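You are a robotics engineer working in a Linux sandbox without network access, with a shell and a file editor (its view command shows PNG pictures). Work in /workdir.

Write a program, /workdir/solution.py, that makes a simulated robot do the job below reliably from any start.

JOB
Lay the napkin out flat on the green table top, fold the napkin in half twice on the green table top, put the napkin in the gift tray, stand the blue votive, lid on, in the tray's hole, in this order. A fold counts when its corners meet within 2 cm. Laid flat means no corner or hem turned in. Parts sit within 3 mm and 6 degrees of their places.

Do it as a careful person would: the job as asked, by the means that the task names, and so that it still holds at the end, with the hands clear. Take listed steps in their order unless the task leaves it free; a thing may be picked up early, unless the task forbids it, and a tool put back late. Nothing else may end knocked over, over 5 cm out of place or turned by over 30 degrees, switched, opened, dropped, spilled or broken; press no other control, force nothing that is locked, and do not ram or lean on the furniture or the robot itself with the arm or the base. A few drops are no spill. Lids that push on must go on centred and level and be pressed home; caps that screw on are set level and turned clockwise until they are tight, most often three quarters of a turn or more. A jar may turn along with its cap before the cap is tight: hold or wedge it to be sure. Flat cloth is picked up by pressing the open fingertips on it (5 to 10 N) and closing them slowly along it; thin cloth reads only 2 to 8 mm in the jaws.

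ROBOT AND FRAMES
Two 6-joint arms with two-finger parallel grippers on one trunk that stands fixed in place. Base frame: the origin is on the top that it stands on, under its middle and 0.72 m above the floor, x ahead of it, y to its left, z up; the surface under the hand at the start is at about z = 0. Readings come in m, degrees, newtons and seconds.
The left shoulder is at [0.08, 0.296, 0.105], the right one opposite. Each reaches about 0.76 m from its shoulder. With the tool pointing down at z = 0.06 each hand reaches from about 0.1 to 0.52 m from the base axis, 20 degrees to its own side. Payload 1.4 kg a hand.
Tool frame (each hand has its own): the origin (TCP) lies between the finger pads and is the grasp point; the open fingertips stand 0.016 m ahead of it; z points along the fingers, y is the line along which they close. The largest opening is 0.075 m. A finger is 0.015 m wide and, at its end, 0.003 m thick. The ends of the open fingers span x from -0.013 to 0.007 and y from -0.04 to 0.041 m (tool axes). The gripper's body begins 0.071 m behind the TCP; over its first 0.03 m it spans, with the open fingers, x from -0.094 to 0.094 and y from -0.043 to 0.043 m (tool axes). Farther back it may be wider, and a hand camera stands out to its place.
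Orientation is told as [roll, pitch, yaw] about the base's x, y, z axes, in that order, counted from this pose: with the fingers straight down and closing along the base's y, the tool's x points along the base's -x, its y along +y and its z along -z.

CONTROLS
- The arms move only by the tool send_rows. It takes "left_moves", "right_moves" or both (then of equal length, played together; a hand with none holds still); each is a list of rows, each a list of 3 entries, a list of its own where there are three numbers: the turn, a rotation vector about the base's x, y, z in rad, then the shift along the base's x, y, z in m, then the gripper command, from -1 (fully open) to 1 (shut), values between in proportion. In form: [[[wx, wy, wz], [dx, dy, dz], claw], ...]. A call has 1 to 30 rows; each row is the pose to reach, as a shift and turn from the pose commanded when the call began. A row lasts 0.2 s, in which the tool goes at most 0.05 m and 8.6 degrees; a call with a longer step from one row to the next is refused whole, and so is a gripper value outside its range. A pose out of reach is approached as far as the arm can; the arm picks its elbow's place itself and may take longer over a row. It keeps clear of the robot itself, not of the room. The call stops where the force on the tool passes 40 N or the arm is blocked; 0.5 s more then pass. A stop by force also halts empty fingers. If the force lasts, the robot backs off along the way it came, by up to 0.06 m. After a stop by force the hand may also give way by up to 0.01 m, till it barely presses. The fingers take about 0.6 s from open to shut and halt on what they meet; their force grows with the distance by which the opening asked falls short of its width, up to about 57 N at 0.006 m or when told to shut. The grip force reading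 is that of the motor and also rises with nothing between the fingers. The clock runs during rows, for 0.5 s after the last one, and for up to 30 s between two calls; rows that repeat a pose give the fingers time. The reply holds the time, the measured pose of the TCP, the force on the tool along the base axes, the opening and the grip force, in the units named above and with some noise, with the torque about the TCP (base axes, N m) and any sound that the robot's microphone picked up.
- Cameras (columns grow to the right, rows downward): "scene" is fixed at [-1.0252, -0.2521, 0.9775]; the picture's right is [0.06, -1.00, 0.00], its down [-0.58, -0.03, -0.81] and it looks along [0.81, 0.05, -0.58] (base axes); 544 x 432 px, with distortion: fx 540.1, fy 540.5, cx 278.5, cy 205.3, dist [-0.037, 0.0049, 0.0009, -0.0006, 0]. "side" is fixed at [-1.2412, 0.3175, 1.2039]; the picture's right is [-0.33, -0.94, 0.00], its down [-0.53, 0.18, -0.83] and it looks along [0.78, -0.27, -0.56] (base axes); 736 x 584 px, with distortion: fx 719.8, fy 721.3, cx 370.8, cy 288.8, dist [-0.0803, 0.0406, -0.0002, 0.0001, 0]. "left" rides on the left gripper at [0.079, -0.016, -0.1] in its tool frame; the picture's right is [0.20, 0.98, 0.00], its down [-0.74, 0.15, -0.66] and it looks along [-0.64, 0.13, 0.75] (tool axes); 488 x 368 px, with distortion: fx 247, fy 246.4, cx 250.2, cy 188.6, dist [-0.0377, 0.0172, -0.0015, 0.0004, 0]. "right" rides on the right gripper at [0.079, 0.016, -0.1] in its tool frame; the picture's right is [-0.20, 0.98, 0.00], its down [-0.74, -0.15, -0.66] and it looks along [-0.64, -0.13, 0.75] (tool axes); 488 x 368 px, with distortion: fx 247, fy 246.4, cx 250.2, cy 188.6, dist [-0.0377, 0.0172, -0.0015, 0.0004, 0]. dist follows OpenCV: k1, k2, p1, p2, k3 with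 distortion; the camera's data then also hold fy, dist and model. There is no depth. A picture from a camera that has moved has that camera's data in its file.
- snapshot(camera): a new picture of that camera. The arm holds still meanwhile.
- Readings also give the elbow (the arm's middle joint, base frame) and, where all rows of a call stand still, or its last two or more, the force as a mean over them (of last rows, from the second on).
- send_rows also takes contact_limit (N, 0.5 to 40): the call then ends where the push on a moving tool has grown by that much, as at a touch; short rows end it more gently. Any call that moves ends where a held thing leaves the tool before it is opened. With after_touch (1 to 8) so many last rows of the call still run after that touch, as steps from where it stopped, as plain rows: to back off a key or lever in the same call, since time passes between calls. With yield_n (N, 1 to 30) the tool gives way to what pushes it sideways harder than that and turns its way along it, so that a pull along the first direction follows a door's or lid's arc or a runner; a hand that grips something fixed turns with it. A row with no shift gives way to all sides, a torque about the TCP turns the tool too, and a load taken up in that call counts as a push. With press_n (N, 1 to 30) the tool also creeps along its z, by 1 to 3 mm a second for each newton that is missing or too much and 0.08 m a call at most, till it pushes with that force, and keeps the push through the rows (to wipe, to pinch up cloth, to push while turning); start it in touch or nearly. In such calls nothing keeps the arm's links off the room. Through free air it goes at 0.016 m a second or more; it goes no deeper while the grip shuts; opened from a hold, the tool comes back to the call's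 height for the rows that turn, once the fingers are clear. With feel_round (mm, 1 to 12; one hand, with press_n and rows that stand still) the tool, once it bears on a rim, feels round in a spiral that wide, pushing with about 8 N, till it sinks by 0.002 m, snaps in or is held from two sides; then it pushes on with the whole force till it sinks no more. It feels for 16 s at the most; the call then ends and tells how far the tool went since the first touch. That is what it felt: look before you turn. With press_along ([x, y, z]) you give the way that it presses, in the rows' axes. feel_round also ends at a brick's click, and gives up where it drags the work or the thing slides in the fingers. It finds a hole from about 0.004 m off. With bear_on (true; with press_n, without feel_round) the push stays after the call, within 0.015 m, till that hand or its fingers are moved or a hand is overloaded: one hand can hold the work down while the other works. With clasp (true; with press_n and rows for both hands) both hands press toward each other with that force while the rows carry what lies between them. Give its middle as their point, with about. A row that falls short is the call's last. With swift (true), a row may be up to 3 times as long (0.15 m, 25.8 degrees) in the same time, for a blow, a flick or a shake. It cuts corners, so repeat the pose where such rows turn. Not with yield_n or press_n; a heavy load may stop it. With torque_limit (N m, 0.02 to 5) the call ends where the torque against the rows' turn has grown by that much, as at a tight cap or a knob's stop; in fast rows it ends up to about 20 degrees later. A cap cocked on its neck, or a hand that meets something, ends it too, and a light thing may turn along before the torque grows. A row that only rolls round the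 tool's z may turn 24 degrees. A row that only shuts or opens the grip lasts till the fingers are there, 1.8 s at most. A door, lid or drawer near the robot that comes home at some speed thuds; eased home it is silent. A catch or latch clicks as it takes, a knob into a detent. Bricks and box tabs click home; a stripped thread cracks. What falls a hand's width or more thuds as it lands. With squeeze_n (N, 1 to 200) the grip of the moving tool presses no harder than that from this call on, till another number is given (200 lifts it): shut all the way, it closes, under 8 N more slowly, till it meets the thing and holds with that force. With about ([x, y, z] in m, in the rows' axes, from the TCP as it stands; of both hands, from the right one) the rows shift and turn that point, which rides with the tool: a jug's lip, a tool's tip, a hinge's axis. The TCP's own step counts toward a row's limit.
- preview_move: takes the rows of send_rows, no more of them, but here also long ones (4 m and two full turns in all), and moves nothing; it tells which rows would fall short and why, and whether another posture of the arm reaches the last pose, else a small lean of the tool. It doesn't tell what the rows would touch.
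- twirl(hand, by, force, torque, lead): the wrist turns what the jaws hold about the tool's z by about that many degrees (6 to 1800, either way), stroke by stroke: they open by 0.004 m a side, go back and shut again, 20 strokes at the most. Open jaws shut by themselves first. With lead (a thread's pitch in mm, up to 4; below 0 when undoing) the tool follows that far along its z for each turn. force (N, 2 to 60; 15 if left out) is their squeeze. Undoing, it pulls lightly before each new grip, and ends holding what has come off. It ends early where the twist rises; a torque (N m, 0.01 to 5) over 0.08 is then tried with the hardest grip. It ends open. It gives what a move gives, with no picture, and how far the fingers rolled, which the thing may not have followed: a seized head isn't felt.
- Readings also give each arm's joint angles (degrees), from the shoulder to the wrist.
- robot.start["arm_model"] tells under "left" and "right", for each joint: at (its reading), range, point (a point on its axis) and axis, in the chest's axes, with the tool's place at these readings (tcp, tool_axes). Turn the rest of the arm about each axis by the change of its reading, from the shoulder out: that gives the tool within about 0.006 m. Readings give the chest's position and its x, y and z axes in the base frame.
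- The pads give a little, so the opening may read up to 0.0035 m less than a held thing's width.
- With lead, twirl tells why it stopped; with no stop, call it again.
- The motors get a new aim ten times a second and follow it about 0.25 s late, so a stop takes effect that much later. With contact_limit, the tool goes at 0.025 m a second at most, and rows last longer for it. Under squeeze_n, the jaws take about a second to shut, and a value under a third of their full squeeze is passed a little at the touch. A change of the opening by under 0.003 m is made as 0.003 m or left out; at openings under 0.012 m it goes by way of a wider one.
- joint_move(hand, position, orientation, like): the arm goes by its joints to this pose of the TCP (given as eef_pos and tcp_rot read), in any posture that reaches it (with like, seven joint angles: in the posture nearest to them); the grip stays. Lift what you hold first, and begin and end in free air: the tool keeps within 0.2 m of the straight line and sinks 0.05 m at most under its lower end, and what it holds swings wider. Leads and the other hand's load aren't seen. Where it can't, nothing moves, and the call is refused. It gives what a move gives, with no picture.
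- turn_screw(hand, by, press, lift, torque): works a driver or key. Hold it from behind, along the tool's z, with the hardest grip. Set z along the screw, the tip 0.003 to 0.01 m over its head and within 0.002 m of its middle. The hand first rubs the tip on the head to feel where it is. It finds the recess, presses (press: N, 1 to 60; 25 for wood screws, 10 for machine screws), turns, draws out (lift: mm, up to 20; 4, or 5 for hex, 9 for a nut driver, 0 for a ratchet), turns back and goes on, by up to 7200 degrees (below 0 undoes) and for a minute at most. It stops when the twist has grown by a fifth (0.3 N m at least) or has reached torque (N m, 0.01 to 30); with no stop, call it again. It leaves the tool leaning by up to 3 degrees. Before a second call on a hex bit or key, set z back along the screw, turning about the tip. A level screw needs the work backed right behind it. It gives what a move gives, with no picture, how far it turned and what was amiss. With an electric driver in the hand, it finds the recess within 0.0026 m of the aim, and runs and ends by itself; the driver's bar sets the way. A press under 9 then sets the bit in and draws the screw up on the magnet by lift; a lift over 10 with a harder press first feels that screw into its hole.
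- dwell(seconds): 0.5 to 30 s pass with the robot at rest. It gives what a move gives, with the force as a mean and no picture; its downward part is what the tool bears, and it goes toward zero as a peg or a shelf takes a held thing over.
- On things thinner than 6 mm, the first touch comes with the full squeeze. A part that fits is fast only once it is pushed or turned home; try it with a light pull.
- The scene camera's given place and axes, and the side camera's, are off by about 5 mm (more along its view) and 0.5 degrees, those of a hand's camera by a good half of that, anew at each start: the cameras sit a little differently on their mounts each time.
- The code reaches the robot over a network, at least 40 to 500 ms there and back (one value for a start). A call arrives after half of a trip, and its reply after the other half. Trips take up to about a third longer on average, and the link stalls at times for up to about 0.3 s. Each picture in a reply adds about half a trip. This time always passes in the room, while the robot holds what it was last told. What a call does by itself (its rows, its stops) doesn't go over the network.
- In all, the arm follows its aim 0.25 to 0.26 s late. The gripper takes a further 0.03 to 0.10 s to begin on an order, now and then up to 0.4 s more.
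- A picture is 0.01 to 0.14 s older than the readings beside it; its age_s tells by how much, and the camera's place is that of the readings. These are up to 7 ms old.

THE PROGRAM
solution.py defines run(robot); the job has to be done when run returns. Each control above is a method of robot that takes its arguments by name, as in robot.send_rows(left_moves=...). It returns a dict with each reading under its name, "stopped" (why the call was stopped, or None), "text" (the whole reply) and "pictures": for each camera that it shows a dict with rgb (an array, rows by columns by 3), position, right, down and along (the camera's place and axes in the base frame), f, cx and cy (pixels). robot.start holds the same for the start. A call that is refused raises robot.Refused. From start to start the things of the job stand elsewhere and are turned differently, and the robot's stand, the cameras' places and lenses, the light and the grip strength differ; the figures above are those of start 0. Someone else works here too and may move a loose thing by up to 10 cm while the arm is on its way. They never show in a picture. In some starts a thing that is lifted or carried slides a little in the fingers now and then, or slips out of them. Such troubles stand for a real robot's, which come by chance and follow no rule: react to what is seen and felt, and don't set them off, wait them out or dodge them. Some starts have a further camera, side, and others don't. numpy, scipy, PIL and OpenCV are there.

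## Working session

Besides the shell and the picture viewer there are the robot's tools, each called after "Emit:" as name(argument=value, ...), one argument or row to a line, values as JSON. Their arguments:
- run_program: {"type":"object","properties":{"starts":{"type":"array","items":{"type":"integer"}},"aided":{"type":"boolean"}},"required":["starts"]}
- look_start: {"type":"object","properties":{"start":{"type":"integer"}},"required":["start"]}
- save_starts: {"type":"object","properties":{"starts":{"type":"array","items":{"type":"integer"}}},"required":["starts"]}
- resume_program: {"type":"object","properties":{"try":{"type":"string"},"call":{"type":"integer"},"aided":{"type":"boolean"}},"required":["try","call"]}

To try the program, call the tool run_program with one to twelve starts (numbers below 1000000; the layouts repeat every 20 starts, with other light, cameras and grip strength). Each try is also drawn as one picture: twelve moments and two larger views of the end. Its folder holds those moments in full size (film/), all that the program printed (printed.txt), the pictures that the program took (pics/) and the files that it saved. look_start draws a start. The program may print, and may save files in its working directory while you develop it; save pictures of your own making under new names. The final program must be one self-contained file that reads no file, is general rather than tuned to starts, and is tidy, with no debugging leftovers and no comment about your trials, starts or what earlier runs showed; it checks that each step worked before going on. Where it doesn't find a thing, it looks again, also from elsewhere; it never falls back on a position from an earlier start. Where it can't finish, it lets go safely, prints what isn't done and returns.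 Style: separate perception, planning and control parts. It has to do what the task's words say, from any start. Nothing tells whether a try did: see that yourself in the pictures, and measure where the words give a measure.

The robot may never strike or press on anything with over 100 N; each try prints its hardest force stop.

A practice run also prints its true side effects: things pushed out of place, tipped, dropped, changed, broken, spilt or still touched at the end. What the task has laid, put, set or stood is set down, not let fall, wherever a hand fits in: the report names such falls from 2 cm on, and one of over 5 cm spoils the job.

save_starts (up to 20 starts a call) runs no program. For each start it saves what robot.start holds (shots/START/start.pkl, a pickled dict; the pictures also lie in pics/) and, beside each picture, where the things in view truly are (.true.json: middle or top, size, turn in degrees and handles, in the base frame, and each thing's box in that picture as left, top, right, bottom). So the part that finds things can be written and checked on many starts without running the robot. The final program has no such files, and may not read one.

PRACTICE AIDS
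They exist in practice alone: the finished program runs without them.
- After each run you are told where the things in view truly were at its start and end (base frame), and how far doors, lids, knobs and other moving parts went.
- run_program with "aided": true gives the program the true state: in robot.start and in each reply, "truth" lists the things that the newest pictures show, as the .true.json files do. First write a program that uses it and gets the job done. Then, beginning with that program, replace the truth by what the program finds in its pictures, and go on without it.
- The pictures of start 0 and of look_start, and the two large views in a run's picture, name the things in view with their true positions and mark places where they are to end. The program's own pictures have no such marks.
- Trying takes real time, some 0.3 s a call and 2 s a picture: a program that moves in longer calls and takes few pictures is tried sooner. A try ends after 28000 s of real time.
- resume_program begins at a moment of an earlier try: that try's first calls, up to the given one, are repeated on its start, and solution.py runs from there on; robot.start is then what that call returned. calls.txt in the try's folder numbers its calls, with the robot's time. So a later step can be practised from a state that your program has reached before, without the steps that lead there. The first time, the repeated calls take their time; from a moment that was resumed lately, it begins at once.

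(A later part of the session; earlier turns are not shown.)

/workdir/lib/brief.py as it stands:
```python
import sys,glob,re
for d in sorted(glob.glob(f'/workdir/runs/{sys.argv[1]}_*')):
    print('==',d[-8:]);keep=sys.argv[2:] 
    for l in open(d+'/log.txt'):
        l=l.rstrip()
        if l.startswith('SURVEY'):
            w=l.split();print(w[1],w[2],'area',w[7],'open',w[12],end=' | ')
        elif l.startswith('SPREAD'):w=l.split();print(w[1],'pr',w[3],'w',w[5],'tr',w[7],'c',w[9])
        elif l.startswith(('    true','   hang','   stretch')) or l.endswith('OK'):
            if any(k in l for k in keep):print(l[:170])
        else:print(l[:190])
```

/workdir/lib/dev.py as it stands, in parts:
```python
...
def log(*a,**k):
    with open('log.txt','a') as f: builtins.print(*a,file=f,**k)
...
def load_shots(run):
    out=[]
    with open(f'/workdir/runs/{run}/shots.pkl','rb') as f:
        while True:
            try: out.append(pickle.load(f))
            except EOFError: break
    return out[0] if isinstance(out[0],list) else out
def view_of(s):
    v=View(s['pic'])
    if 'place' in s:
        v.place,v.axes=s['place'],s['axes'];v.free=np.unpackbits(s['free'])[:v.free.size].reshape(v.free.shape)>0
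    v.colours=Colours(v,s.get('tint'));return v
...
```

```bash
cd /workdir && python3 lib/brief.py 058 | cut -c1-150 | head -120; cat lib/fake.py | head -60; cat /tmp/w/plan2.py; cat /tmp/w/plan.py
```

```text
== start111
s0 t4 area 0.25 open 0.23 | pp pr 0.53 w 0 tr -1 c 2.43
   moved left
   pinch l t10 #6 [184, 17] lean -16 yaw -15 tip [183, 18, 69] 0.0751 FAIL
   pinch r t10 #6 [231, -159] lean 0 yaw -0 tip [232, -160, 71] 0.0751 FAIL
 spread FAILED t10 #6
s1 t14 area 0.24 open 0.23 | pp pr 0.51 w 0 tr -1 c 3.19
   ! send_rows 28.0  ['left hand out of reach, approached as far as the arm can: row 10 (row 10: the arm would meet the other arm; short by 0.004 m an
   go: fell short {'l': [192, 0, 120], 'r': [223, -112, 131]}
   through failed 0.0027 0.0019 [192, 0, 120] [223, -112, 131]
 spread FAILED t31 #18
s2 t37 area 0.29 open 0.28 | pp pr 0.53 w 0 tr -1 c 2.00
s3 t72 area 0.39 open 0.38 | pp pr 0.56 w 0 tr -1 c 2.67
   EMPTY right [300, -139, 4] 0.0 [0.3, -1.4, 9.0]
s4 t110 area 0.31 open 0.31 | pp pr 0.56 w 0 tr -1 c 6.22
   EMPTY right [317, -142, 5] 0.0 [-3.4, -1.9, 10.1]
s5 t153 area 0.40 open 0.4 | CC pr 0.90 w 1 tr 1 c 1.00
   travel: ['left', 'right'] fell short
   travel: ['left'] fell short
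s6 t191 area 0.80 open 0.78 | CC pr 0.86 w 1 tr 1 c 4.97
   travel: ['left', 'right'] fell short
   no hover
   pinch l t200 #98 [345, 90] lean 31 yaw -109 tip [341, 108, 68] 0.0729 FAIL
   pinch r t200 #98 [99, 113] lean -45 yaw 100 tip [101, 107, 70] 0.0751 FAIL
 spread FAILED t200 #98
   travel: ['left', 'right'] fell short
   travel: ['left'] fell short
s7 t215 area 0.78 open 0.78 | CC pr 0.55 w 1 tr 1 c 0.50
   travel: ['left', 'right'] fell short
   no hover
   pinch l t221 #110 [84, 91] lean 8 yaw -1 tip [78, 112, 68] 0.0729 FAIL
   pinch r t221 #110 [77, -130] lean -8 yaw 18 tip [78, -137, 69] 0.0751 FAIL
 spread FAILED t221 #110
   travel: ['left', 'right'] fell short
s8 t228 area 0.79 open 0.78 | FLAT False 0.78 t228 #117
== start112
s0 t4 area 0.24 open 0.22 | pp pr 0.54 w 0 tr -1 c 2.51
s1 t42 area 0.51 open 0.49 | pC pr 0.83 w 0 tr 1 c 4.61
   EMPTY right [174, 32, 4] 0.0 [-2.0, -0.1, 8.5]
s2 t90 area 0.78 open 0.75 | CC pr 1.55 w 1 tr -1 c 7.31
   ! send_rows 112.8  ['left hand out of reach, approached as far as the arm can: row 8 (row 8: joint 4 at its end (1 is at the shoulder); short by 0.
   go: fell short {'l': [130, 136, 304], 'r': [129, -122, 309]}
   through failed 0.0017 0.0017 [130, 136, 304] [129, -122, 309]
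   go: fell short {'l': [140, 136, 12], 'r': [140, -122, 12]}
 spread FAILED t118 #53
   travel: ['left', 'right'] fell short
   travel: ['right'] fell short
s3 t130 area 0.39 open 0.37 | CC pr 0.71 w 1 tr -1 c 2.52
   travel: ['left', 'right'] fell short
   no hover
   pinch l t136 #65 [153, 140] lean 0 yaw 12 tip [148, 146, 62] 0.075 FAIL
   pinch r t136 #65 [182, -119] lean 0 yaw -9 tip [187, -136, 62] 0.0727 FAIL
 spread FAILED t136 #65
   travel: ['left', 'right'] fell short
s4 t144 area 0.39 open 0.37 | CC pr 0.36 w 0 tr 1 c 0.28
   travel: ['left', 'right'] fell short
   no hover
   pinch l t151 #74 [51, 127] lean 0 yaw 3 tip [48, 133, 61] 0.075 FAIL
   pinch r t151 #74 [125, -120] lean 0 yaw 33 tip [131, -137, 62] 0.0727 FAIL
 spread FAILED t151 #74
   travel: ['left', 'right'] fell short
   travel: ['right'] fell short
s5 t160 area 0.40 open 0.37 | pp pr 0.56 w 0 tr -1 c 1.92
   travel: ['left', 'right'] fell short
   no hover
   pinch l t165 #84 [59, 130] lean 0 yaw 5 tip [55, 137, 63] 0.075 FAIL
   pinch r t165 #84 [171, -115] lean 0 yaw 20 tip [176, -132, 63] 0.0727 FAIL
 spread FAILED t165 #84
   travel: ['left', 'right'] fell short
s6 t174 area 0.40 open 0.37 | pp pr 0.55 w 0 tr -1 c 1.78
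s7 t211 area 0.71 open 0.68 | Cp pr 0.62 w 0 tr 1 c 4.18
   EMPTY left [288, 114, 5] 0.0 [1.9, 0.6, 7.4]
   ! send_rows 245.6  ["right hand out of reach, approached as far as the arm can: row 1 (row 1: the arm would meet the robot's body; short by 0.013 m
   ! send_rows 246.9  ["right hand out of reach, approached as far as the arm can: row 1 (row 1: the arm would meet the robot's body; short by 0.038 m
   travel: ['left', 'right'] fell short
   ! send_rows 248.8  ["right hand out of reach, approached as far as the arm can: row 1 (row 1: the arm would meet the robot's body; short by 0.038 m
   ! send_rows 249.7  ["right hand out of reach, approached as far as the arm can: row 1 (row 1: the arm would meet the robot's body; short by 0.036 m
   travel: ['right'] fell short
   ! send_rows 251.2  ["right hand out of reach, approached as far as the arm can: row 1 (row 1: the arm would meet the robot's body; short by 0.037 m
   ! send_rows 252.0  ["right hand out of reach, approached as far as the arm can: row 1 (row 1: the arm would meet the robot's body; short by 0.037 m
   travel: ['right'] fell short
   ! send_rows 253.5  ["right hand out of reach, approached as far as the arm can: row 1 (row 1: the arm would meet the robot's body; short by 0.036 m
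   ! send_rows 254.3  ["right hand out of reach, approached as far as the arm can: row 1 (row 1: the arm would meet the robot's body; short by 0.038 m
   travel: ['right'] fell short
s8 t254 area 0.40 open 0.93 | FLAT False 0.93 t254 #135
== start114
s0 t7 area 0.23 open 0.22 | pp pr 0.53 w 0 tr -1 c 2.12
   EMPTY right [178, -128, 4] 0.0 [-1.1, -3.7, 6.1]
s1 t49 area 0.37 open 0.35 | pp pr 0.56 w 0 tr -1 c 2.99
s2 t85 area 0.42 open 0.41 | CC pr 1.00 w 1 tr 1 c 2.17
s3 t129 area 0.97 open 0.93 | FLAT True 0.93 t129 #59
FOLD t129 #59
 fold done True t151 #68
s4 t160 area 0.51 open 0.5 | FOLD1 True [24, 9] [[141, -157], [287, -158], [304, 153], [135, 154]] t160 #73
FOLD t160 #73
   layers t182 #80 [270, -1] tip [271, 1, 13] 0.002 59.5 True
 fold done True t200 #87
s5 t206 area 0.27 open 0.27 | FOLD2 True 64 [[105, -135], [269, -134], [267, 37], [92, 10]] t206 #92
   found tray t212 #95 [209, -670, 3] tip [164, -686, 269] 0.075 lid [26, -754, 15] 0 dle [25, -567, 27] 0
s6 t244 area 0.28 open 0.27 | DELIVER t249 #107
 deliver done True t266 #115
TRAY True 56 [[294, -651, 19], [257, -634, 17], [307, -660, 14], [306, -659, 7]] t270 #117
== start116
s0 t7 area 0.24 open 0.23 | pp pr 0.53 w 0 tr -1 c 1.76
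s1 t43 area 0.32 open 0.3 | Cp pr 0.47 w 0 tr 1 c 2.69
   travel: ['left', 'right'] fell short
s2 t80 area 0.24 open 0.23 | pp pr 0.51 w 0 tr -1 c 3.13
   travel: ['left', 'right'] fell short
   no hover
   pinch l t89 #41 [146, 43] lean 0 yaw -145 tip [142, 64, 66] 0.0731 FAIL
   pinch r t89 #41 [258, -42] lean 0 yaw 35 tip [263, -39, 66] 0.075 FAIL
 spread FAILED t89 #41
   travel: ['left', 'right'] fell short
s3 t96 area 0.24 open 0.23 | pp pr 0.51 w 0 tr -1 c 3.94
   travel: ['left', 'right'] fell short
   no hover
   pinch l t103 #48 [121, 10] lean -8 yaw -120 tip [119, 32, 66] 0.0731 FAIL
   pinch r t103 #48 [254, -39] lean 0 yaw 45 tip [255, -36, 66] 0.075 FAIL
 spread FAILED t103 #48
   travel: ['left', 'right'] fell short
"""kinematic stand-in for the robot: checks rows and returns saved pictures"""
from dev import *
class Fake:
    class Refused(Exception):pass
    def __init__(s,n=0):
        s.start=pickle.load(open(f'/workdir/shots/{n}/start.pkl','rb'));s.m=Motion(s,MODEL);s.r=slim(s.start);s.q={h:s.m.read_joints(h) for h in HANDS};s.worst=1
        s.cams={h:HandCamera(View(s.start['pictures'][h]),*s.m.arms[h].chain.pose(s.q[h])) for h in HANDS}
        for a in s.m.arms.values():a.room=Room(3,[])if 0 else Room(3,[np.array([5,5.])])
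    def send_rows(s,left_moves=None,right_moves=None,**o):
        for h,rows in(('left',left_moves),('right',right_moves)):
            if not rows:continue
            a=s.m.arms[h];p0,r0=a.chain.pose(s.q[h]);pp,pr=p0,r0;assert len(rows)<=30
            for w,d,c in rows:
                p,r=p0+d,turn(w)@r0;k=3 if o.get('swift') else 1;assert np.linalg.norm(p-pp)<.05*k and np.linalg.norm(turn_vector(r@pr.T))<R(8.6)*k;pp,pr=p,r
                for _ in range(8):
                    pos,ax,pts,sp,_b=a.chain.state(s.q[h]);J=np.vstack([np.cross(sp,pos-pts).T,sp.T]);s.q[h]=s.q[h]+np.linalg.lstsq(J,np.r_[p-pos,turn_vector(r@ax.T)],rcond=1e-3)[0]
                if 'contact_limit' in o and a.tip(s.q[h])[0][2]<.003:break
            s.r[h+'_eef_pos']=list(a.chain.pose(s.q[h])[0]);s.r[h+'_joint angles']=list(np.insert(np.degrees(s.q[h]),2,0));s.r[h+'_opening']=max((1-c)/2*.075,.0015)
        s.r['clock']=round(s.r['clock']+.2*len(left_moves or right_moves)+.7,1);s.r['text']='';s.r['stopped']='touch' if 'contact_limit' in o else None
        return dict(s.r)
    def snapshot(s,camera):
        p=dict(s.start['pictures'][camera])
        if camera in HANDS:
            pos,ax=s.m.arms[camera].chain.pose(s.q[camera]);c=s.cams[camera];p['position']=pos+ax@c.place;p['right'],p['down'],p['along']=c.axes@ax.T
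            v=View(p);u=np.dstack(np.meshgrid(np.arange(488.),np.arange(368.)));P=v.on_level(u.reshape(-1,2)).reshape(368,488,3)
            img=np.zeros((368,488,3),np.uint8)+np.uint8([150,140,135]);img[(P[...,0]>-.052)&(P[...,0]<.446)&(P[...,1]>-1.005)&(P[...,1]<.366)]=[140,158,138]
            cen,ang=s.napkin;Q=(P[...,:2]-cen)@np.array([heading(ang),heading(ang+np.pi/2)]).T+.15;ins=np.all((Q>0)&(Q<.3),-1)
            img[ins]=[200,105,80];img[ins&(Q[...,0]%.0375<.0094)]=[225,205,190];p['rgb']=cv2.GaussianBlur(img,(0,0),.8)
        return dict(pictures={camera:p})
    napkin=(np.array([.207,0]),.0)
def verbose(m):
    old=m.go
    def go(goals,speed=.18,least_rows=1,**o):
        P,miss=m.plan(goals,speed,least_rows)
        if miss>.004:
            print('MISS',round(miss,3))
            for i in range(0,len(next(iter(P.values()))) if miss>.012 else 0,3):
                print('  ',*[f"{h[0]} {m.arms[h].tip(P[h][i][0])[0]} {np.degrees(P[h][i][0]).round()} {m.arms[h].clearance(P[h][i][0],m.arms[OTHER[h]].balls(P[OTHER[h]][i][0]) if OTHER[h] in P else m.balls(OTHER[h])):.3f}" for h in P])
        return old(goals,speed,least_rows,**o)
    m.go=go
import sys;sys.path.insert(0,'/tmp/w')
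from plan import *
open('log.txt','w')
J=fresh();m,H=J.motion,J.hands
def rect(c,a,l,w):return np.array([np.array(c)+sx*w/2*heading(a)+sy*l/2*heading(a+np.pi/2) for sx,sy in((-1,-1),(1,-1),(1,1),(-1,1))])
def room():return m.arms[L].room_beside(m.aimed_joints(L),m.balls(Rr))
def th(r,st,**k):
    log('   at',*[f"{h[0]} {mm(m.aim(h)[0])} dev {np.degrees(np.linalg.norm(turn_vector(st[-1][h].axes@m.aim(h)[1].T))):.0f}" for h in HANDS],'room %.3f'%room())
wrapm(H,'through',th)
wrapm(H,'pinch',lambda r,ps,*a:log('   dev',[np.degrees(turn_vector(p.axes.T@m.aim(h)[1])).round(1) for h,p in ps.items()],'room %.3f'%room()))
old=m.play
def play(P,**o):
    if o.get('swift'):
        for i in range(len(P[L])):log('     ',*[f"{mm(m.arms[h].tip(P[h][i][0])[0])} {np.degrees(P[h][i][0]).round().astype(int)}" for h in P],round(m.arms[L].room_beside(P[L][i][0],m.arms[Rr].balls(P[Rr][i][0])),3))
    return old(P,**o)
m.play=play
for da,dx in ((0,0),(.06,.02)):
    H.fold(first_fold(rect([.22,0],da,.32,.315)),True)
    J.eyes.look({h:disc_points([.22,SIGN[h]*.08],.1) for h in HANDS})
    H.fold(second_fold(rect([.212+dx,0],da/2,.322,.16)),True)
    J.eyes.look({h:disc_points([.22,SIGN[h]*.08],.1) for h in HANDS})
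print(open('log.txt').read())
"""plans on saved surveys, played on the kinematic fake"""
import sys;sys.path.insert(0,'/workdir/lib')
import os;os.chdir('/tmp/w')
from x import *
from fake import *
from cview import FE
def fresh(n=0):
    F=Fake(n);J=setup(F);verbose(J.motion);J.eyes.calibration.fit=lambda:None;J.eyes.calibration.KEPT=999;J.eyes.room.table_back=.448
    for a in J.motion.arms.values():a.offset*=0;a.base*=0
    J.hands.look_again=lambda *a:True;J.diagnose=False
    return J
def maps(run):
    S=load_shots(run);tags=[]
    for s in S:
        if s['tag'] not in tags and s['tag'][:1]=='s' and s['tag'][1:].isdigit():tags.append(s['tag'])
    for t in tags:
        M=ClothMap([.2,0],.4,FE.open_table)
        for s in S:
            if s['tag']==t and s['cam']!='scene':M.add(view_of(s))
        yield t,M
if __name__=='__main__':
    open('log.txt','w')
    for run in sys.argv[1:]:
        for t,M in maps(run):
            J=fresh();t0=time.time();sp=best_spread(M,J.motion.arms,[]);log('==',run,t,'area %.2f'%(M.area/SIDE**2),'plan %.1fs'%(time.time()-t0))
            if sp:J.hands.spread(sp,M)
            else:log('none')
    print(''.join(l for l in open('log.txt') if 'OK' not in l))
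```

```bash
cd /workdir && ls runs/058_start111 | head; sed -n 76,118p runs/058_start111/calls.txt | cut -c1-220; sed -n 1,200p runs/058_start111/log.txt | grep -n -A30 "s5 t153" | cut -c1-220
```

```text
calib.pkl
calls.txt
film
film.png
log.txt
pics
printed.txt
shots.pkl
solution.py
76 149.2 s snapshot
77 152.7 s send_rows
78 152.7 s snapshot
79 160.3 s send_rows
80 160.4 s snapshot
81 160.7 s snapshot
82 162.4 s send_rows
83 165.4 s send_rows
84 168.5 s send_rows
85 170.0 s send_rows
86 173.2 s send_rows
87 173.3 s snapshot
88 177.6 s send_rows
89 181.2 s send_rows
90 185.5 s send_rows
91 186.4 s send_rows
92 186.5 s snapshot
93 186.7 s snapshot
94 189.6 s send_rows
95 190.6 s send_rows
96 190.6 s snapshot
97 198.6 s send_rows
98 199.6 s send_rows
99 199.6 s snapshot
100 207.3 s send_rows
101 209.3 s send_rows
102 209.3 s snapshot
103 209.6 s snapshot
104 211.5 s send_rows
105 212.5 s send_rows
106 212.6 s snapshot
107 215.0 s send_rows
108 215.0 s snapshot
109 220.4 s send_rows
110 221.4 s send_rows
111 221.5 s snapshot
112 225.3 s send_rows
113 226.3 s send_rows
114 226.3 s snapshot
115 226.5 s snapshot
116 228.4 s send_rows
117 228.5 s snapshot
40:SURVEY s5 t153 #78 views 3 area 0.40 [179, 411, 290, 88] 0.4 0.74W1:- 0.69O1:2 0.57W0:0 0.50W0:0 0.50W0:3 0.39O1:- 0.35W1:-
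41-    true [[287, 199, 8], [166, 4, 4], [321, -192, 7], [129, 11, 18]] [230, 250, 280, 246] 392
42-SPREAD CC promise 0.90 whole 1 trail 1 cost 1.00 [[288, 217], [113, -10]] askew [0, 15]
43-   pinch l t165 #83 [278, 190] lean -16 yaw -48 tip [265, 182, 3] 0.0016 OK
44-   pinch r t165 #83 [142, 10] lean 0 yaw -31 tip [146, 11, 4] 0.0022 OK
45-   stretch False [-9, 233, 3] [-0.6, -2.4, 0.0] [0.1, 1.9, 0.4]
46-   hang [[228, 114, 313], [231, 83, 39], [314, -123, 67], [211, -122, 307]] gap 220 0.0016 0.0019
47-   travel: ['left', 'right'] fell short
48-   travel: ['left'] fell short
49-SURVEY s6 t191 #96 views 3 area 0.80 [285, 235, 312, 287] 0.78 0.60W0:0 0.56W1:- 0.27O1:- 0.19O0:1 0.19O1:2
50-    true [[75, 120, 9], [372, 105, 1], [366, -112, 29], [73, -143, 10]] [297, 219, 295, 263] 388
51-SPREAD CC promise 0.86 whole 1 trail 1 cost 4.97 [[372, 100], [72, 121]] askew [-15, 0]
52-   travel: ['left', 'right'] fell short
53-   no hover
54-   pinch l t200 #98 [345, 90] lean 31 yaw -109 tip [341, 108, 68] 0.0729 FAIL
55-   pinch r t200 #98 [99, 113] lean -45 yaw 100 tip [101, 107, 70] 0.0751 FAIL
56- spread FAILED t200 #98
57-   travel: ['left', 'right'] fell short
58-   travel: ['left'] fell short
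59-SURVEY s7 t215 #108 views 4 area 0.78 [285, 235, 308, 285] 0.78 0.53W1:- 0.41O0:0 0.36O1:1 0.34W1:- 0.25O1:- 0.16O1:2
60-    true [[75, 120, 9], [372, 105, 1], [366, -112, 29], [73, -143, 10]] [297, 219, 295, 263] 388
61-SPREAD CC promise 0.55 whole 1 trail 1 cost 0.50 [[76, 119], [72, -159]] askew [0, 0]
62-   travel: ['left', 'right'] fell short
63-   no hover
64-   pinch l t221 #110 [84, 91] lean 8 yaw -1 tip [78, 112, 68] 0.0729 FAIL
65-   pinch r t221 #110 [77, -130] lean -8 yaw 18 tip [78, -137, 69] 0.0751 FAIL
66- spread FAILED t221 #110
67-   travel: ['left', 'right'] fell short
68-SURVEY s8 t228 #117 views 3 area 0.79 [283, 234, 316, 283] 0.78 0.59W1:- 0.34O1:- 0.26O1:1 0.19W0:0 0.11O1:2
69-    true [[75, 120, 9], [372, 105, 1], [366, -112, 29], [73, -143, 10]] [297, 219, 295, 263] 388
70-FLAT False 0.78 t228 #117
```

```bash
cd /workdir && cat > /tmp/w/q1.py <<'E'
import sys;sys.path.insert(0,'/workdir/lib')
from dev import *
for run,t0,t1 in(('058_start111',150,230),('058_start116',60,105)):
  print(run)
  for s in load_shots(run):
    st=s['state']
    if t0<st['clock']<t1:print(s['tag'],s['cam'],st['clock'],*[f"{h[0]} {st[h+'_eef_pos']} {st[h+'_joint angles']} F{st[h+'_force']} o{st[h+'_opening']} g{st[h+'_gripper_force']}" for h in HANDS[:1]])
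E
python3 /tmp/w/q1.py; diff <(cat /tmp/w/src_058/c_motion.py) src/c_motion.py | head -80
```

```text
058_start111
s5 right 152.7 l [0.1782, 0.1228, 0.2305] [32.8, -35.2, 0.0, 113.3, 78.8, 74.3, 108.5] F[0.7, -0.3, 0.2] o0.0726 g0.2
close left 160.3 l [0.2633, 0.1971, 0.0813] [27.6, -14.4, 0.0, 126.4, 52.7, 86.1, -19.1] F[-1.3, 1.1, -0.4] o0.0726 g0.1
close right 160.3 l [0.2633, 0.1971, 0.0813] [27.6, -14.4, 0.0, 126.4, 52.7, 86.1, -19.1] F[-1.3, 1.1, -0.4] o0.0726 g0.1
hang5 scene 173.2 l [0.2159, 0.1163, 0.3248] [38.6, -19.5, 0.0, 79.3, 81.1, 83.9, 41.0] F[0.4, 0.8, -1.3] o0.0016 g9.9
s6 left 186.4 l [0.2074, 0.1199, 0.1175] [63.6, 1.1, 0.0, 107.2, 75.4, 98.8, -37.4] F[-0.8, 1.3, -0.1] o0.0729 g0.1
s6 right 186.4 l [0.2074, 0.1199, 0.1175] [63.6, 1.1, 0.0, 107.2, 75.4, 98.8, -37.4] F[-0.8, 1.3, -0.1] o0.0729 g0.1
s6 left 190.6 l [0.1828, 0.088, 0.1238] [82.3, -2.2, 0.0, 112.6, 76.4, 108.2, -79.4] F[0.5, 0.2, -0.1] o0.0729 g0.0
close scene 199.6 l [0.3355, 0.1027, 0.0813] [54.5, 29.0, 0.0, 89.1, 74.8, 118.6, -52.0] F[-1.2, 0.9, -0.5] o0.0729 g0.0
s7 left 209.3 l [0.2282, 0.0651, 0.2057] [34.5, -4.7, 0.0, 96.9, 84.4, 69.1, 108.0] F[-0.7, 0.2, -2.1] o0.0729 g0.1
s7 right 209.3 l [0.2282, 0.0651, 0.2057] [34.5, -4.7, 0.0, 96.9, 84.4, 69.1, 108.0] F[-0.7, 0.2, -2.1] o0.0729 g0.1
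s7 left 212.5 l [0.2691, 0.1469, 0.1953] [12.8, -14.1, 0.0, 108.0, 80.2, 67.4, 106.1] F[1.0, -0.2, 1.3] o0.0729 g0.0
s7 right 215.0 l [0.2691, 0.1469, 0.1953] [12.8, -14.1, 0.0, 108.0, 80.2, 67.4, 106.1] F[1.8, -0.3, 1.3] o0.0729 g0.1
close scene 221.4 l [0.0763, 0.1083, 0.0846] [67.1, -8.8, 0.0, 124.1, 71.1, 83.3, 66.2] F[-0.9, 0.0, 0.8] o0.0729 g0.1
s8 left 226.3 l [0.1961, 0.1305, 0.1783] [26.9, -22.7, 0.0, 115.5, 81.7, 72.9, 104.9] F[-0.2, -1.6, -0.6] o0.0729 g0.1
s8 right 226.3 l [0.1961, 0.1305, 0.1783] [26.9, -22.7, 0.0, 115.5, 81.7, 72.9, 104.9] F[-0.2, -1.6, -0.6] o0.0729 g0.1
s8 right 228.4 l [0.1961, 0.1305, 0.1783] [26.9, -22.7, 0.0, 115.5, 81.7, 72.9, 104.9] F[-0.4, -1.0, -0.8] o0.0729 g0.1
058_start116
hang1 scene 61.5 l [0.2287, 0.0861, 0.3403] [41.4, -13.5, 0.0, 72.5, 80.4, 84.1, 46.7] F[-0.5, 0.5, -2.1] o0.0018 g48.3
s2 left 76.6 l [0.2089, 0.1566, 0.266] [15.4, -33.6, 0.0, 105.2, 84.4, 69.6, 99.5] F[-0.6, -0.1, -2.3] o0.0731 g0.0
s2 right 76.6 l [0.2089, 0.1566, 0.266] [15.4, -33.6, 0.0, 105.2, 84.4, 69.6, 99.5] F[-0.6, -0.1, -2.3] o0.0731 g0.0
s2 right 79.9 l [0.2089, 0.1565, 0.2661] [15.4, -33.6, 0.0, 105.2, 84.4, 69.6, 99.5] F[-0.7, 0.0, -0.5] o0.0731 g0.0
close scene 89.3 l [0.1439, 0.0678, 0.0823] [81.6, -4.3, 0.0, 119.0, 61.9, 93.5, -62.9] F[0.5, 0.4, 0.7] o0.0731 g0.0
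s3 left 95.5 l [0.1777, 0.0985, 0.1457] [84.9, -7.0, 0.0, 112.9, 76.1, 112.6, -61.1] F[-1.3, 0.7, -0.4] o0.0731 g0.0
s3 right 95.5 l [0.1777, 0.0985, 0.1457] [84.9, -7.0, 0.0, 112.9, 76.1, 112.6, -61.1] F[-1.3, 0.7, -0.4] o0.0731 g0.0
close scene 103.3 l [0.121, 0.0371, 0.0822] [82.6, 0.4, 0.0, 113.4, 58.2, 90.1, -36.6] F[-0.8, 0.7, 1.6] o0.0731 g0.1
75,77c75,77
<             count = int(np.ceil(count - 1e-6))
<             for share in np.arange(1, count + 1) / count:
<                 row = {}
---
>             count, steps = int(np.ceil(count - 1e-6)), 2 * stride - 1       # long rows are solved in several steps
>             for step in range(1, count * steps + 1):
>                 row, share = {}, step / (count * steps)
83c83,84
<                 self._append(paths, row, stride)
---
>                 if step % steps == 0:
>                     self._append(paths, row, stride)
131,132c132,135
<             if self.reply["stopped"] or "press_n" in options or "out of reach" in self.reply["text"]:
<                 self.commanded.update({h: self.read_joints(h) for h in part})
---
>                 if self.reply["stopped"] or "out of reach" in self.reply["text"]:
>                     self.commanded[hand] = self.read_joints(hand)
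>                 elif "press_n" in options:
>                     self._keep_height(hand)
136a140,145
>     def _keep_height(self, hand):
>         """A press leaves the command at the height where the tool has come to bear."""
>         arm, (point, axes) = self.arms[hand], self.aim(hand)
>         q = arm.follow(at_height(point, self.tip(hand)[0][2]), axes, self.aimed_joints(hand), None)[0]
>         self.commanded[hand] = q - arm.offset
> 
151a161
>             self.commanded.update({h: self.read_joints(h) for h in postures if self._astray(h) > 0.006})
```

```bash
cd /workdir && cat src/f_colour.py | head -70; sed -n 60,171p src/i_things.py; cat > /tmp/w/q2.py <<'E'
import sys;sys.path.insert(0,'/workdir/lib')
from dev import *
import glob,os
ims=[]
for d in sorted(glob.glob('/workdir/runs/0[45]*')):
    if not os.path.exists(d+'/shots.pkl'):continue
    if 'TRAY' not in (open(d+'/log.txt').read() if os.path.exists(d+'/log.txt') else ''):continue
    for s in load_shots(os.path.basename(d)):
        if s['tag']=='tray':
            v=view_of(s);print(d,s['cam']);r=np.clip(v.colours.red*255,0,255).astype(np.uint8)
            ims.append(np.hstack([s['pic']['rgb'],np.dstack([r]*3)]))
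cv2.imwrite('/workdir/view/a.png',np.vstack(ims)[...,::-1])
E
python3 /tmp/w/q2.py
```

```text
class Colours:
    """A picture's colours, told by how they differ from the table's, which takes out the camera's cast."""

    def __init__(self, view, tint=None):
        smooth = cv2.GaussianBlur(view.rgb.astype(np.float32), (0, 0), 0.9)
        log = np.log(smooth + 6.0)
        chroma = np.dstack([log[..., 0] - log[..., 1], log[..., 2] - log[..., 1]])
        self.light, self.brightest = smooth[..., 1], smooth.max(2)
        sample = chroma[view.free & (self.light > 45) & (self.brightest < 245)][::7]
        self.tint = self._table_tint(sample, tint)
        self.red, self.blue = np.moveaxis(chroma - self.tint, 2, 0)
        self.off_table = np.hypot(self.red, 0.6 * self.blue)
        self.table = (cv2.GaussianBlur(self.off_table, (0, 0), 0.8) < 0.085) & (self.light > 25)

    @staticmethod
    def _table_tint(sample, expected):
        """The greenest of the frequent colours, near the expected one where that is given."""
        counts, a, b = np.histogram2d(*sample.T, bins=60, range=[[-0.7, 0.2]] * 2)
        cells = np.dstack(np.meshgrid(a[:-1], b[:-1], indexing="ij")) + 0.0075
        counts = ndimage.gaussian_filter(counts, 1.2)
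        peaks = (counts == ndimage.maximum_filter(counts, 5)) & (counts > max(0.06 * counts.max(), 8))
        if expected is not None:
            peaks &= np.linalg.norm(cells - expected, axis=2) < 0.11
            if not peaks.any():
                return expected
        tint = cells[peaks][np.argmin(cells[peaks] @ [1.0, 0.5])]
        for _ in range(3):
            tint = sample[np.linalg.norm(sample - tint, axis=1) < 0.05].mean(0)
        return tint.astype(np.float32)


def sample_at(image, pixels):
    return ndimage.map_coordinates(image, np.moveaxis(pixels, -1, 0)[::-1], order=1, mode="nearest")


def largest_part(mask):
    labels, count = ndimage.label(mask)
    return labels == 1 + np.argmax(np.bincount(labels.ravel(), minlength=2)[1:]) if count else mask


def half_way(profiles, steps):
    """Where each profile crosses the level half way between its two ends."""
    first, last = profiles[:, :3].mean(1, keepdims=True), profiles[:, -3:].mean(1, keepdims=True)
    share = np.clip(((profiles - first) / (last - first + 1e-9) - 0.5) * 2.5 + 0.5, 0, 1)
    return steps[-1] + (steps[1] - steps[0]) * (0.5 - share.sum(1))


def table_borders(view, colours):
    """Straight pieces of the table's outline, as pairs of rays in the camera's axes and a length
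    in pixels. Seen from above, the table lies to the left of each."""
    mask = cv2.morphologyEx(colours.table.astype(np.uint8), cv2.MORPH_OPEN, np.ones((5, 5), np.uint8))
    usable = ndimage.binary_erosion(view.free, iterations=5)
    steps, found = np.arange(-5, 5.1, 0.5), []
    for contour in cv2.findContours(mask, cv2.RETR_EXTERNAL, cv2.CHAIN_APPROX_NONE)[0]:
        if len(contour) < 120:
            continue
        pixels = contour[:, 0].astype(float)
        flat = (view.rays(pixels) @ view.axes.T)[:, :2] * view.lens[0, 0]
        vertices = cv2.approxPolyDP(flat.astype(np.float32), 3.0, True)[:, 0]
        index = np.sort([np.argmin(np.abs(flat - v).sum(1)) for v in vertices])
        for a, b in zip(index, np.r_[index[1:], index[0] + len(pixels)]):
            piece = pixels[np.arange(a + 4, b - 3) % len(pixels)]
            piece = piece[usable[piece[:, 1].astype(int), piece[:, 0].astype(int)]]
            if len(piece) < 35:
                continue
            along = unit(piece[-1] - piece[0])
            outward = np.array([-along[1], along[0]])
            profiles = sample_at(colours.off_table, piece[:, None] + steps[:, None] * outward)
            points = (view.rays(piece + half_way(profiles, steps)[:, None] * outward) @ view.axes.T)[:, :2]
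            line = cv2.fitLine(points.astype(np.float32) * view.lens[0, 0], cv2.DIST_L1, 0, 0.01, 0.01)[:, 0]
            slopes = np.array([misses(x + 0.01 * e) - miss for e in np.eye(len(x))]).T / 0.01
            weights = used * 40 / used.sum() / (1 + (miss / (0.2 * reach)) ** 2)
            x = x - np.linalg.solve(slopes.T * weights @ slopes + np.eye(len(x)), slopes.T @ (weights * miss) + x)
        fit = np.sum((np.abs(misses(x)) < 1.5) & used & seen) / max(seen.sum(), 0.4 * len(seen))
    return Pose(posed(x).place, posed(x).axes, float(fit))


def silhouette(view, points, margin=0):
    mask = np.zeros(view.free.shape, np.uint8)
    cv2.fillConvexPoly(mask, cv2.convexHull(np.rint(view.project(points)).astype(np.int32)), 1)
    return ndimage.binary_dilation(mask, iterations=margin) if margin else mask > 0


class PartView:
    """The votive, its lid and the tray in one picture."""

    BLUE, CONTRAST = 0.2, 0.07
    SLIDING = np.eye(6)[:3] * [0.02, 0.02, 0.003, 0, 0, 0]      # the height is as uncertain as the camera's

    def __init__(self, view, open_table):
        self.view, self.open_table = view, open_table
        self.blue = view.colours.blue - view.colours.red
        balanced = view.rgb.astype(np.float32) / np.exp([view.colours.tint[0], 0.0, view.colours.tint[1]])
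        level = np.percentile(view.colours.light[view.free], 60)
        self.coolness = cv2.GaussianBlur(balanced[..., 2] - balanced[..., 0], (0, 0), 0.7) / level
        self.darkness = -view.colours.light / level

    def _on_table(self, mask, z):
        """The part of the mask that may show something at height z over the table."""
        mask = mask & self.view.free & (self.view.colours.light > 25)
        if mask.any():
            mask[mask] = self.open_table(self.view.on_level(np.argwhere(mask)[:, ::-1], z), UP)
        return mask

    def hide(self, shape, pose):
        self.view.free = self.view.free & ~silhouette(self.view, pose.at(shape), margin=3)

    def round_thing(self, shape, z=0.0):
        """The best place for a blue thing of that shape that stands at height z; None if there is none."""
        view, middle = self.view, (shape[:, 2].min() + shape[:, 2].max()) / 2
        blue = ndimage.binary_opening(self._on_table(self.blue > self.BLUE, z + middle))
        depth = ndimage.distance_transform_edt(ndimage.binary_fill_holes(blue))
        found = []
        for _ in range(3):
            row, column = np.unravel_index(np.argmax(depth), depth.shape)
            if depth[row, column] < 4:
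                break
            cv2.circle(depth, (int(column), int(row)), int(1.6 * depth[row, column]), 0, -1)
            guess = Pose(at_height(view.on_level([column, row], z + middle)[0], z))
            found.append(self.round_thing_near(shape, guess))
        return max(filter(None, found), key=lambda pose: pose.fit, default=None)

    def round_thing_near(self, shape, guess, freedom=SLIDING):
        """The pose of a blue thing that is about at `guess`; None if it is not there."""
        pose = fit_outline(self.view, self.coolness, self.CONTRAST, shape, guess, freedom)
        top = pose.at(rings([(0.004, 0.0), (0.012, 0.0)]) + UP * (0.044 if shape is VOTIVE else shape[:, 2].max()))
        pixels = self.view.project(top)
        pixels = pixels[self.view.shows(pixels)]
        waxen = np.mean(sample_at(self.blue, pixels) < 0.5 * self.BLUE) > 0.3 if len(pixels) > 20 else shape is VOTIVE
        return pose if pose.fit > 0.6 and waxen == (shape is VOTIVE) else None

    def held(self, shape, guess, closing):
        """The pose of a thing between the jaws, where it may have slid, or turned about the line of closing."""
        pivot = guess.at(UP * (FIN_MIDDLE if shape is LID else 0.04))
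        across = unit(np.cross(closing, guess.axes[:, 2]))
        freedom = np.array([[*across * 0.008, 0, 0, 0], [*guess.axes[:, 2] * 0.004, 0, 0, 0], [*closing * 0.002, 0, 0, 0],
                            [*np.cross(closing, guess.place - pivot) * 0.2, *closing * 0.2]])
        return self.round_thing_near(shape, guess, freedom)

    def fin_yaw(self, lid):
        """The direction of the lid's fin, by the edges that its two faces make in the picture."""
        light = np.log(self.view.rgb.astype(np.float32).sum(2) + 20)
        arc = np.radians(np.arange(-45, 226, 9))
        face = np.c_[FIN_RADIUS * np.cos(arc), np.zeros(len(arc)), FIN_MIDDLE + FIN_RADIUS * np.sin(arc)]
        yaws, strength = np.radians(np.arange(0, 180, 4)), []
        for yaw in yaws:
            pose = Pose(lid.place, turn(UP * yaw))
            levels = np.array([sample_at(light, self.view.project(pose.at(face + [0, y, 0]))) for y in np.arange(-0.0075, 0.0076, 0.001)])
            steps = np.abs(ndimage.uniform_filter1d(levels[2:] - levels[:-2], 7, axis=1)).mean(1)
            strength.append(steps[:6].max() + steps[-6:].max())
        return float(yaws[np.argmax(ndimage.gaussian_filter1d(strength, 1.5, mode="wrap"))])

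    def tray(self, guess=None):
        """The tray's pose, near the guess if there is one; None if it is not seen."""
        guess = guess or self._rough_tray()
        if guess is None:
            return None
        freedom = np.vstack([self.SLIDING, [0, 0, 0, 0, 0, 0.1]])
        pose = fit_outline(self.view, -self.coolness, self.CONTRAST, TRAY, guess, freedom, (24, 12, 6, 4))
        return pose if pose.fit > 0.5 else None

    def _rough_tray(self):
        colours = self.view.colours
        wooden = self._on_table((colours.red > 0.2) & (colours.blue < -0.3 * colours.red), TRAY_SIZE[2])
        pixels = np.argwhere(largest_part(ndimage.binary_opening(wooden, iterations=2)))[::3, ::-1]
        if len(pixels) < 100:
            return None
        middle, size, angle = cv2.minAreaRect(self.view.on_level(pixels, 0.02)[:, :2].astype(np.float32) * 1000)
        yaw = np.radians(angle) + (size[1] > size[0]) * np.pi / 2
        poses = [Pose(at_height(middle, 0.0) / 1000, turn(UP * (yaw + half))) for half in (0.0, np.pi)]
        poses = [self.tray(pose) or pose for pose in poses]
        return max(poses, key=self._hole_contrast)

    def _hole_contrast(self, tray):
        inner, outer = (self.view.project(tray.at(HOLE * scale + HOLE_MIDDLE)) for scale in (0.8, 1.2))
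        darker = (sample_at(self.darkness, inner) - sample_at(self.darkness, outer))[self.view.shows(inner) & self.view.shows(outer)]
        return np.percentile(darker, 30) if len(darker) > 15 else 0.03

    def hole(self, tray):
        """The middle of the hole's rim; None if it is not seen."""
        pose = fit_outline(self.view, self.darkness, self.CONTRAST, HOLE, Pose(tray.at(HOLE_MIDDLE)), 0.2 * self.SLIDING, (6, 4, 4))
        return pose if pose.fit > 0.7 else None
/workdir/runs/054_start106 right
/workdir/runs/056_start116 right
/workdir/runs/058_start114 right
/workdir/runs/058_start116 right
/workdir/runs/058_start118 right
```

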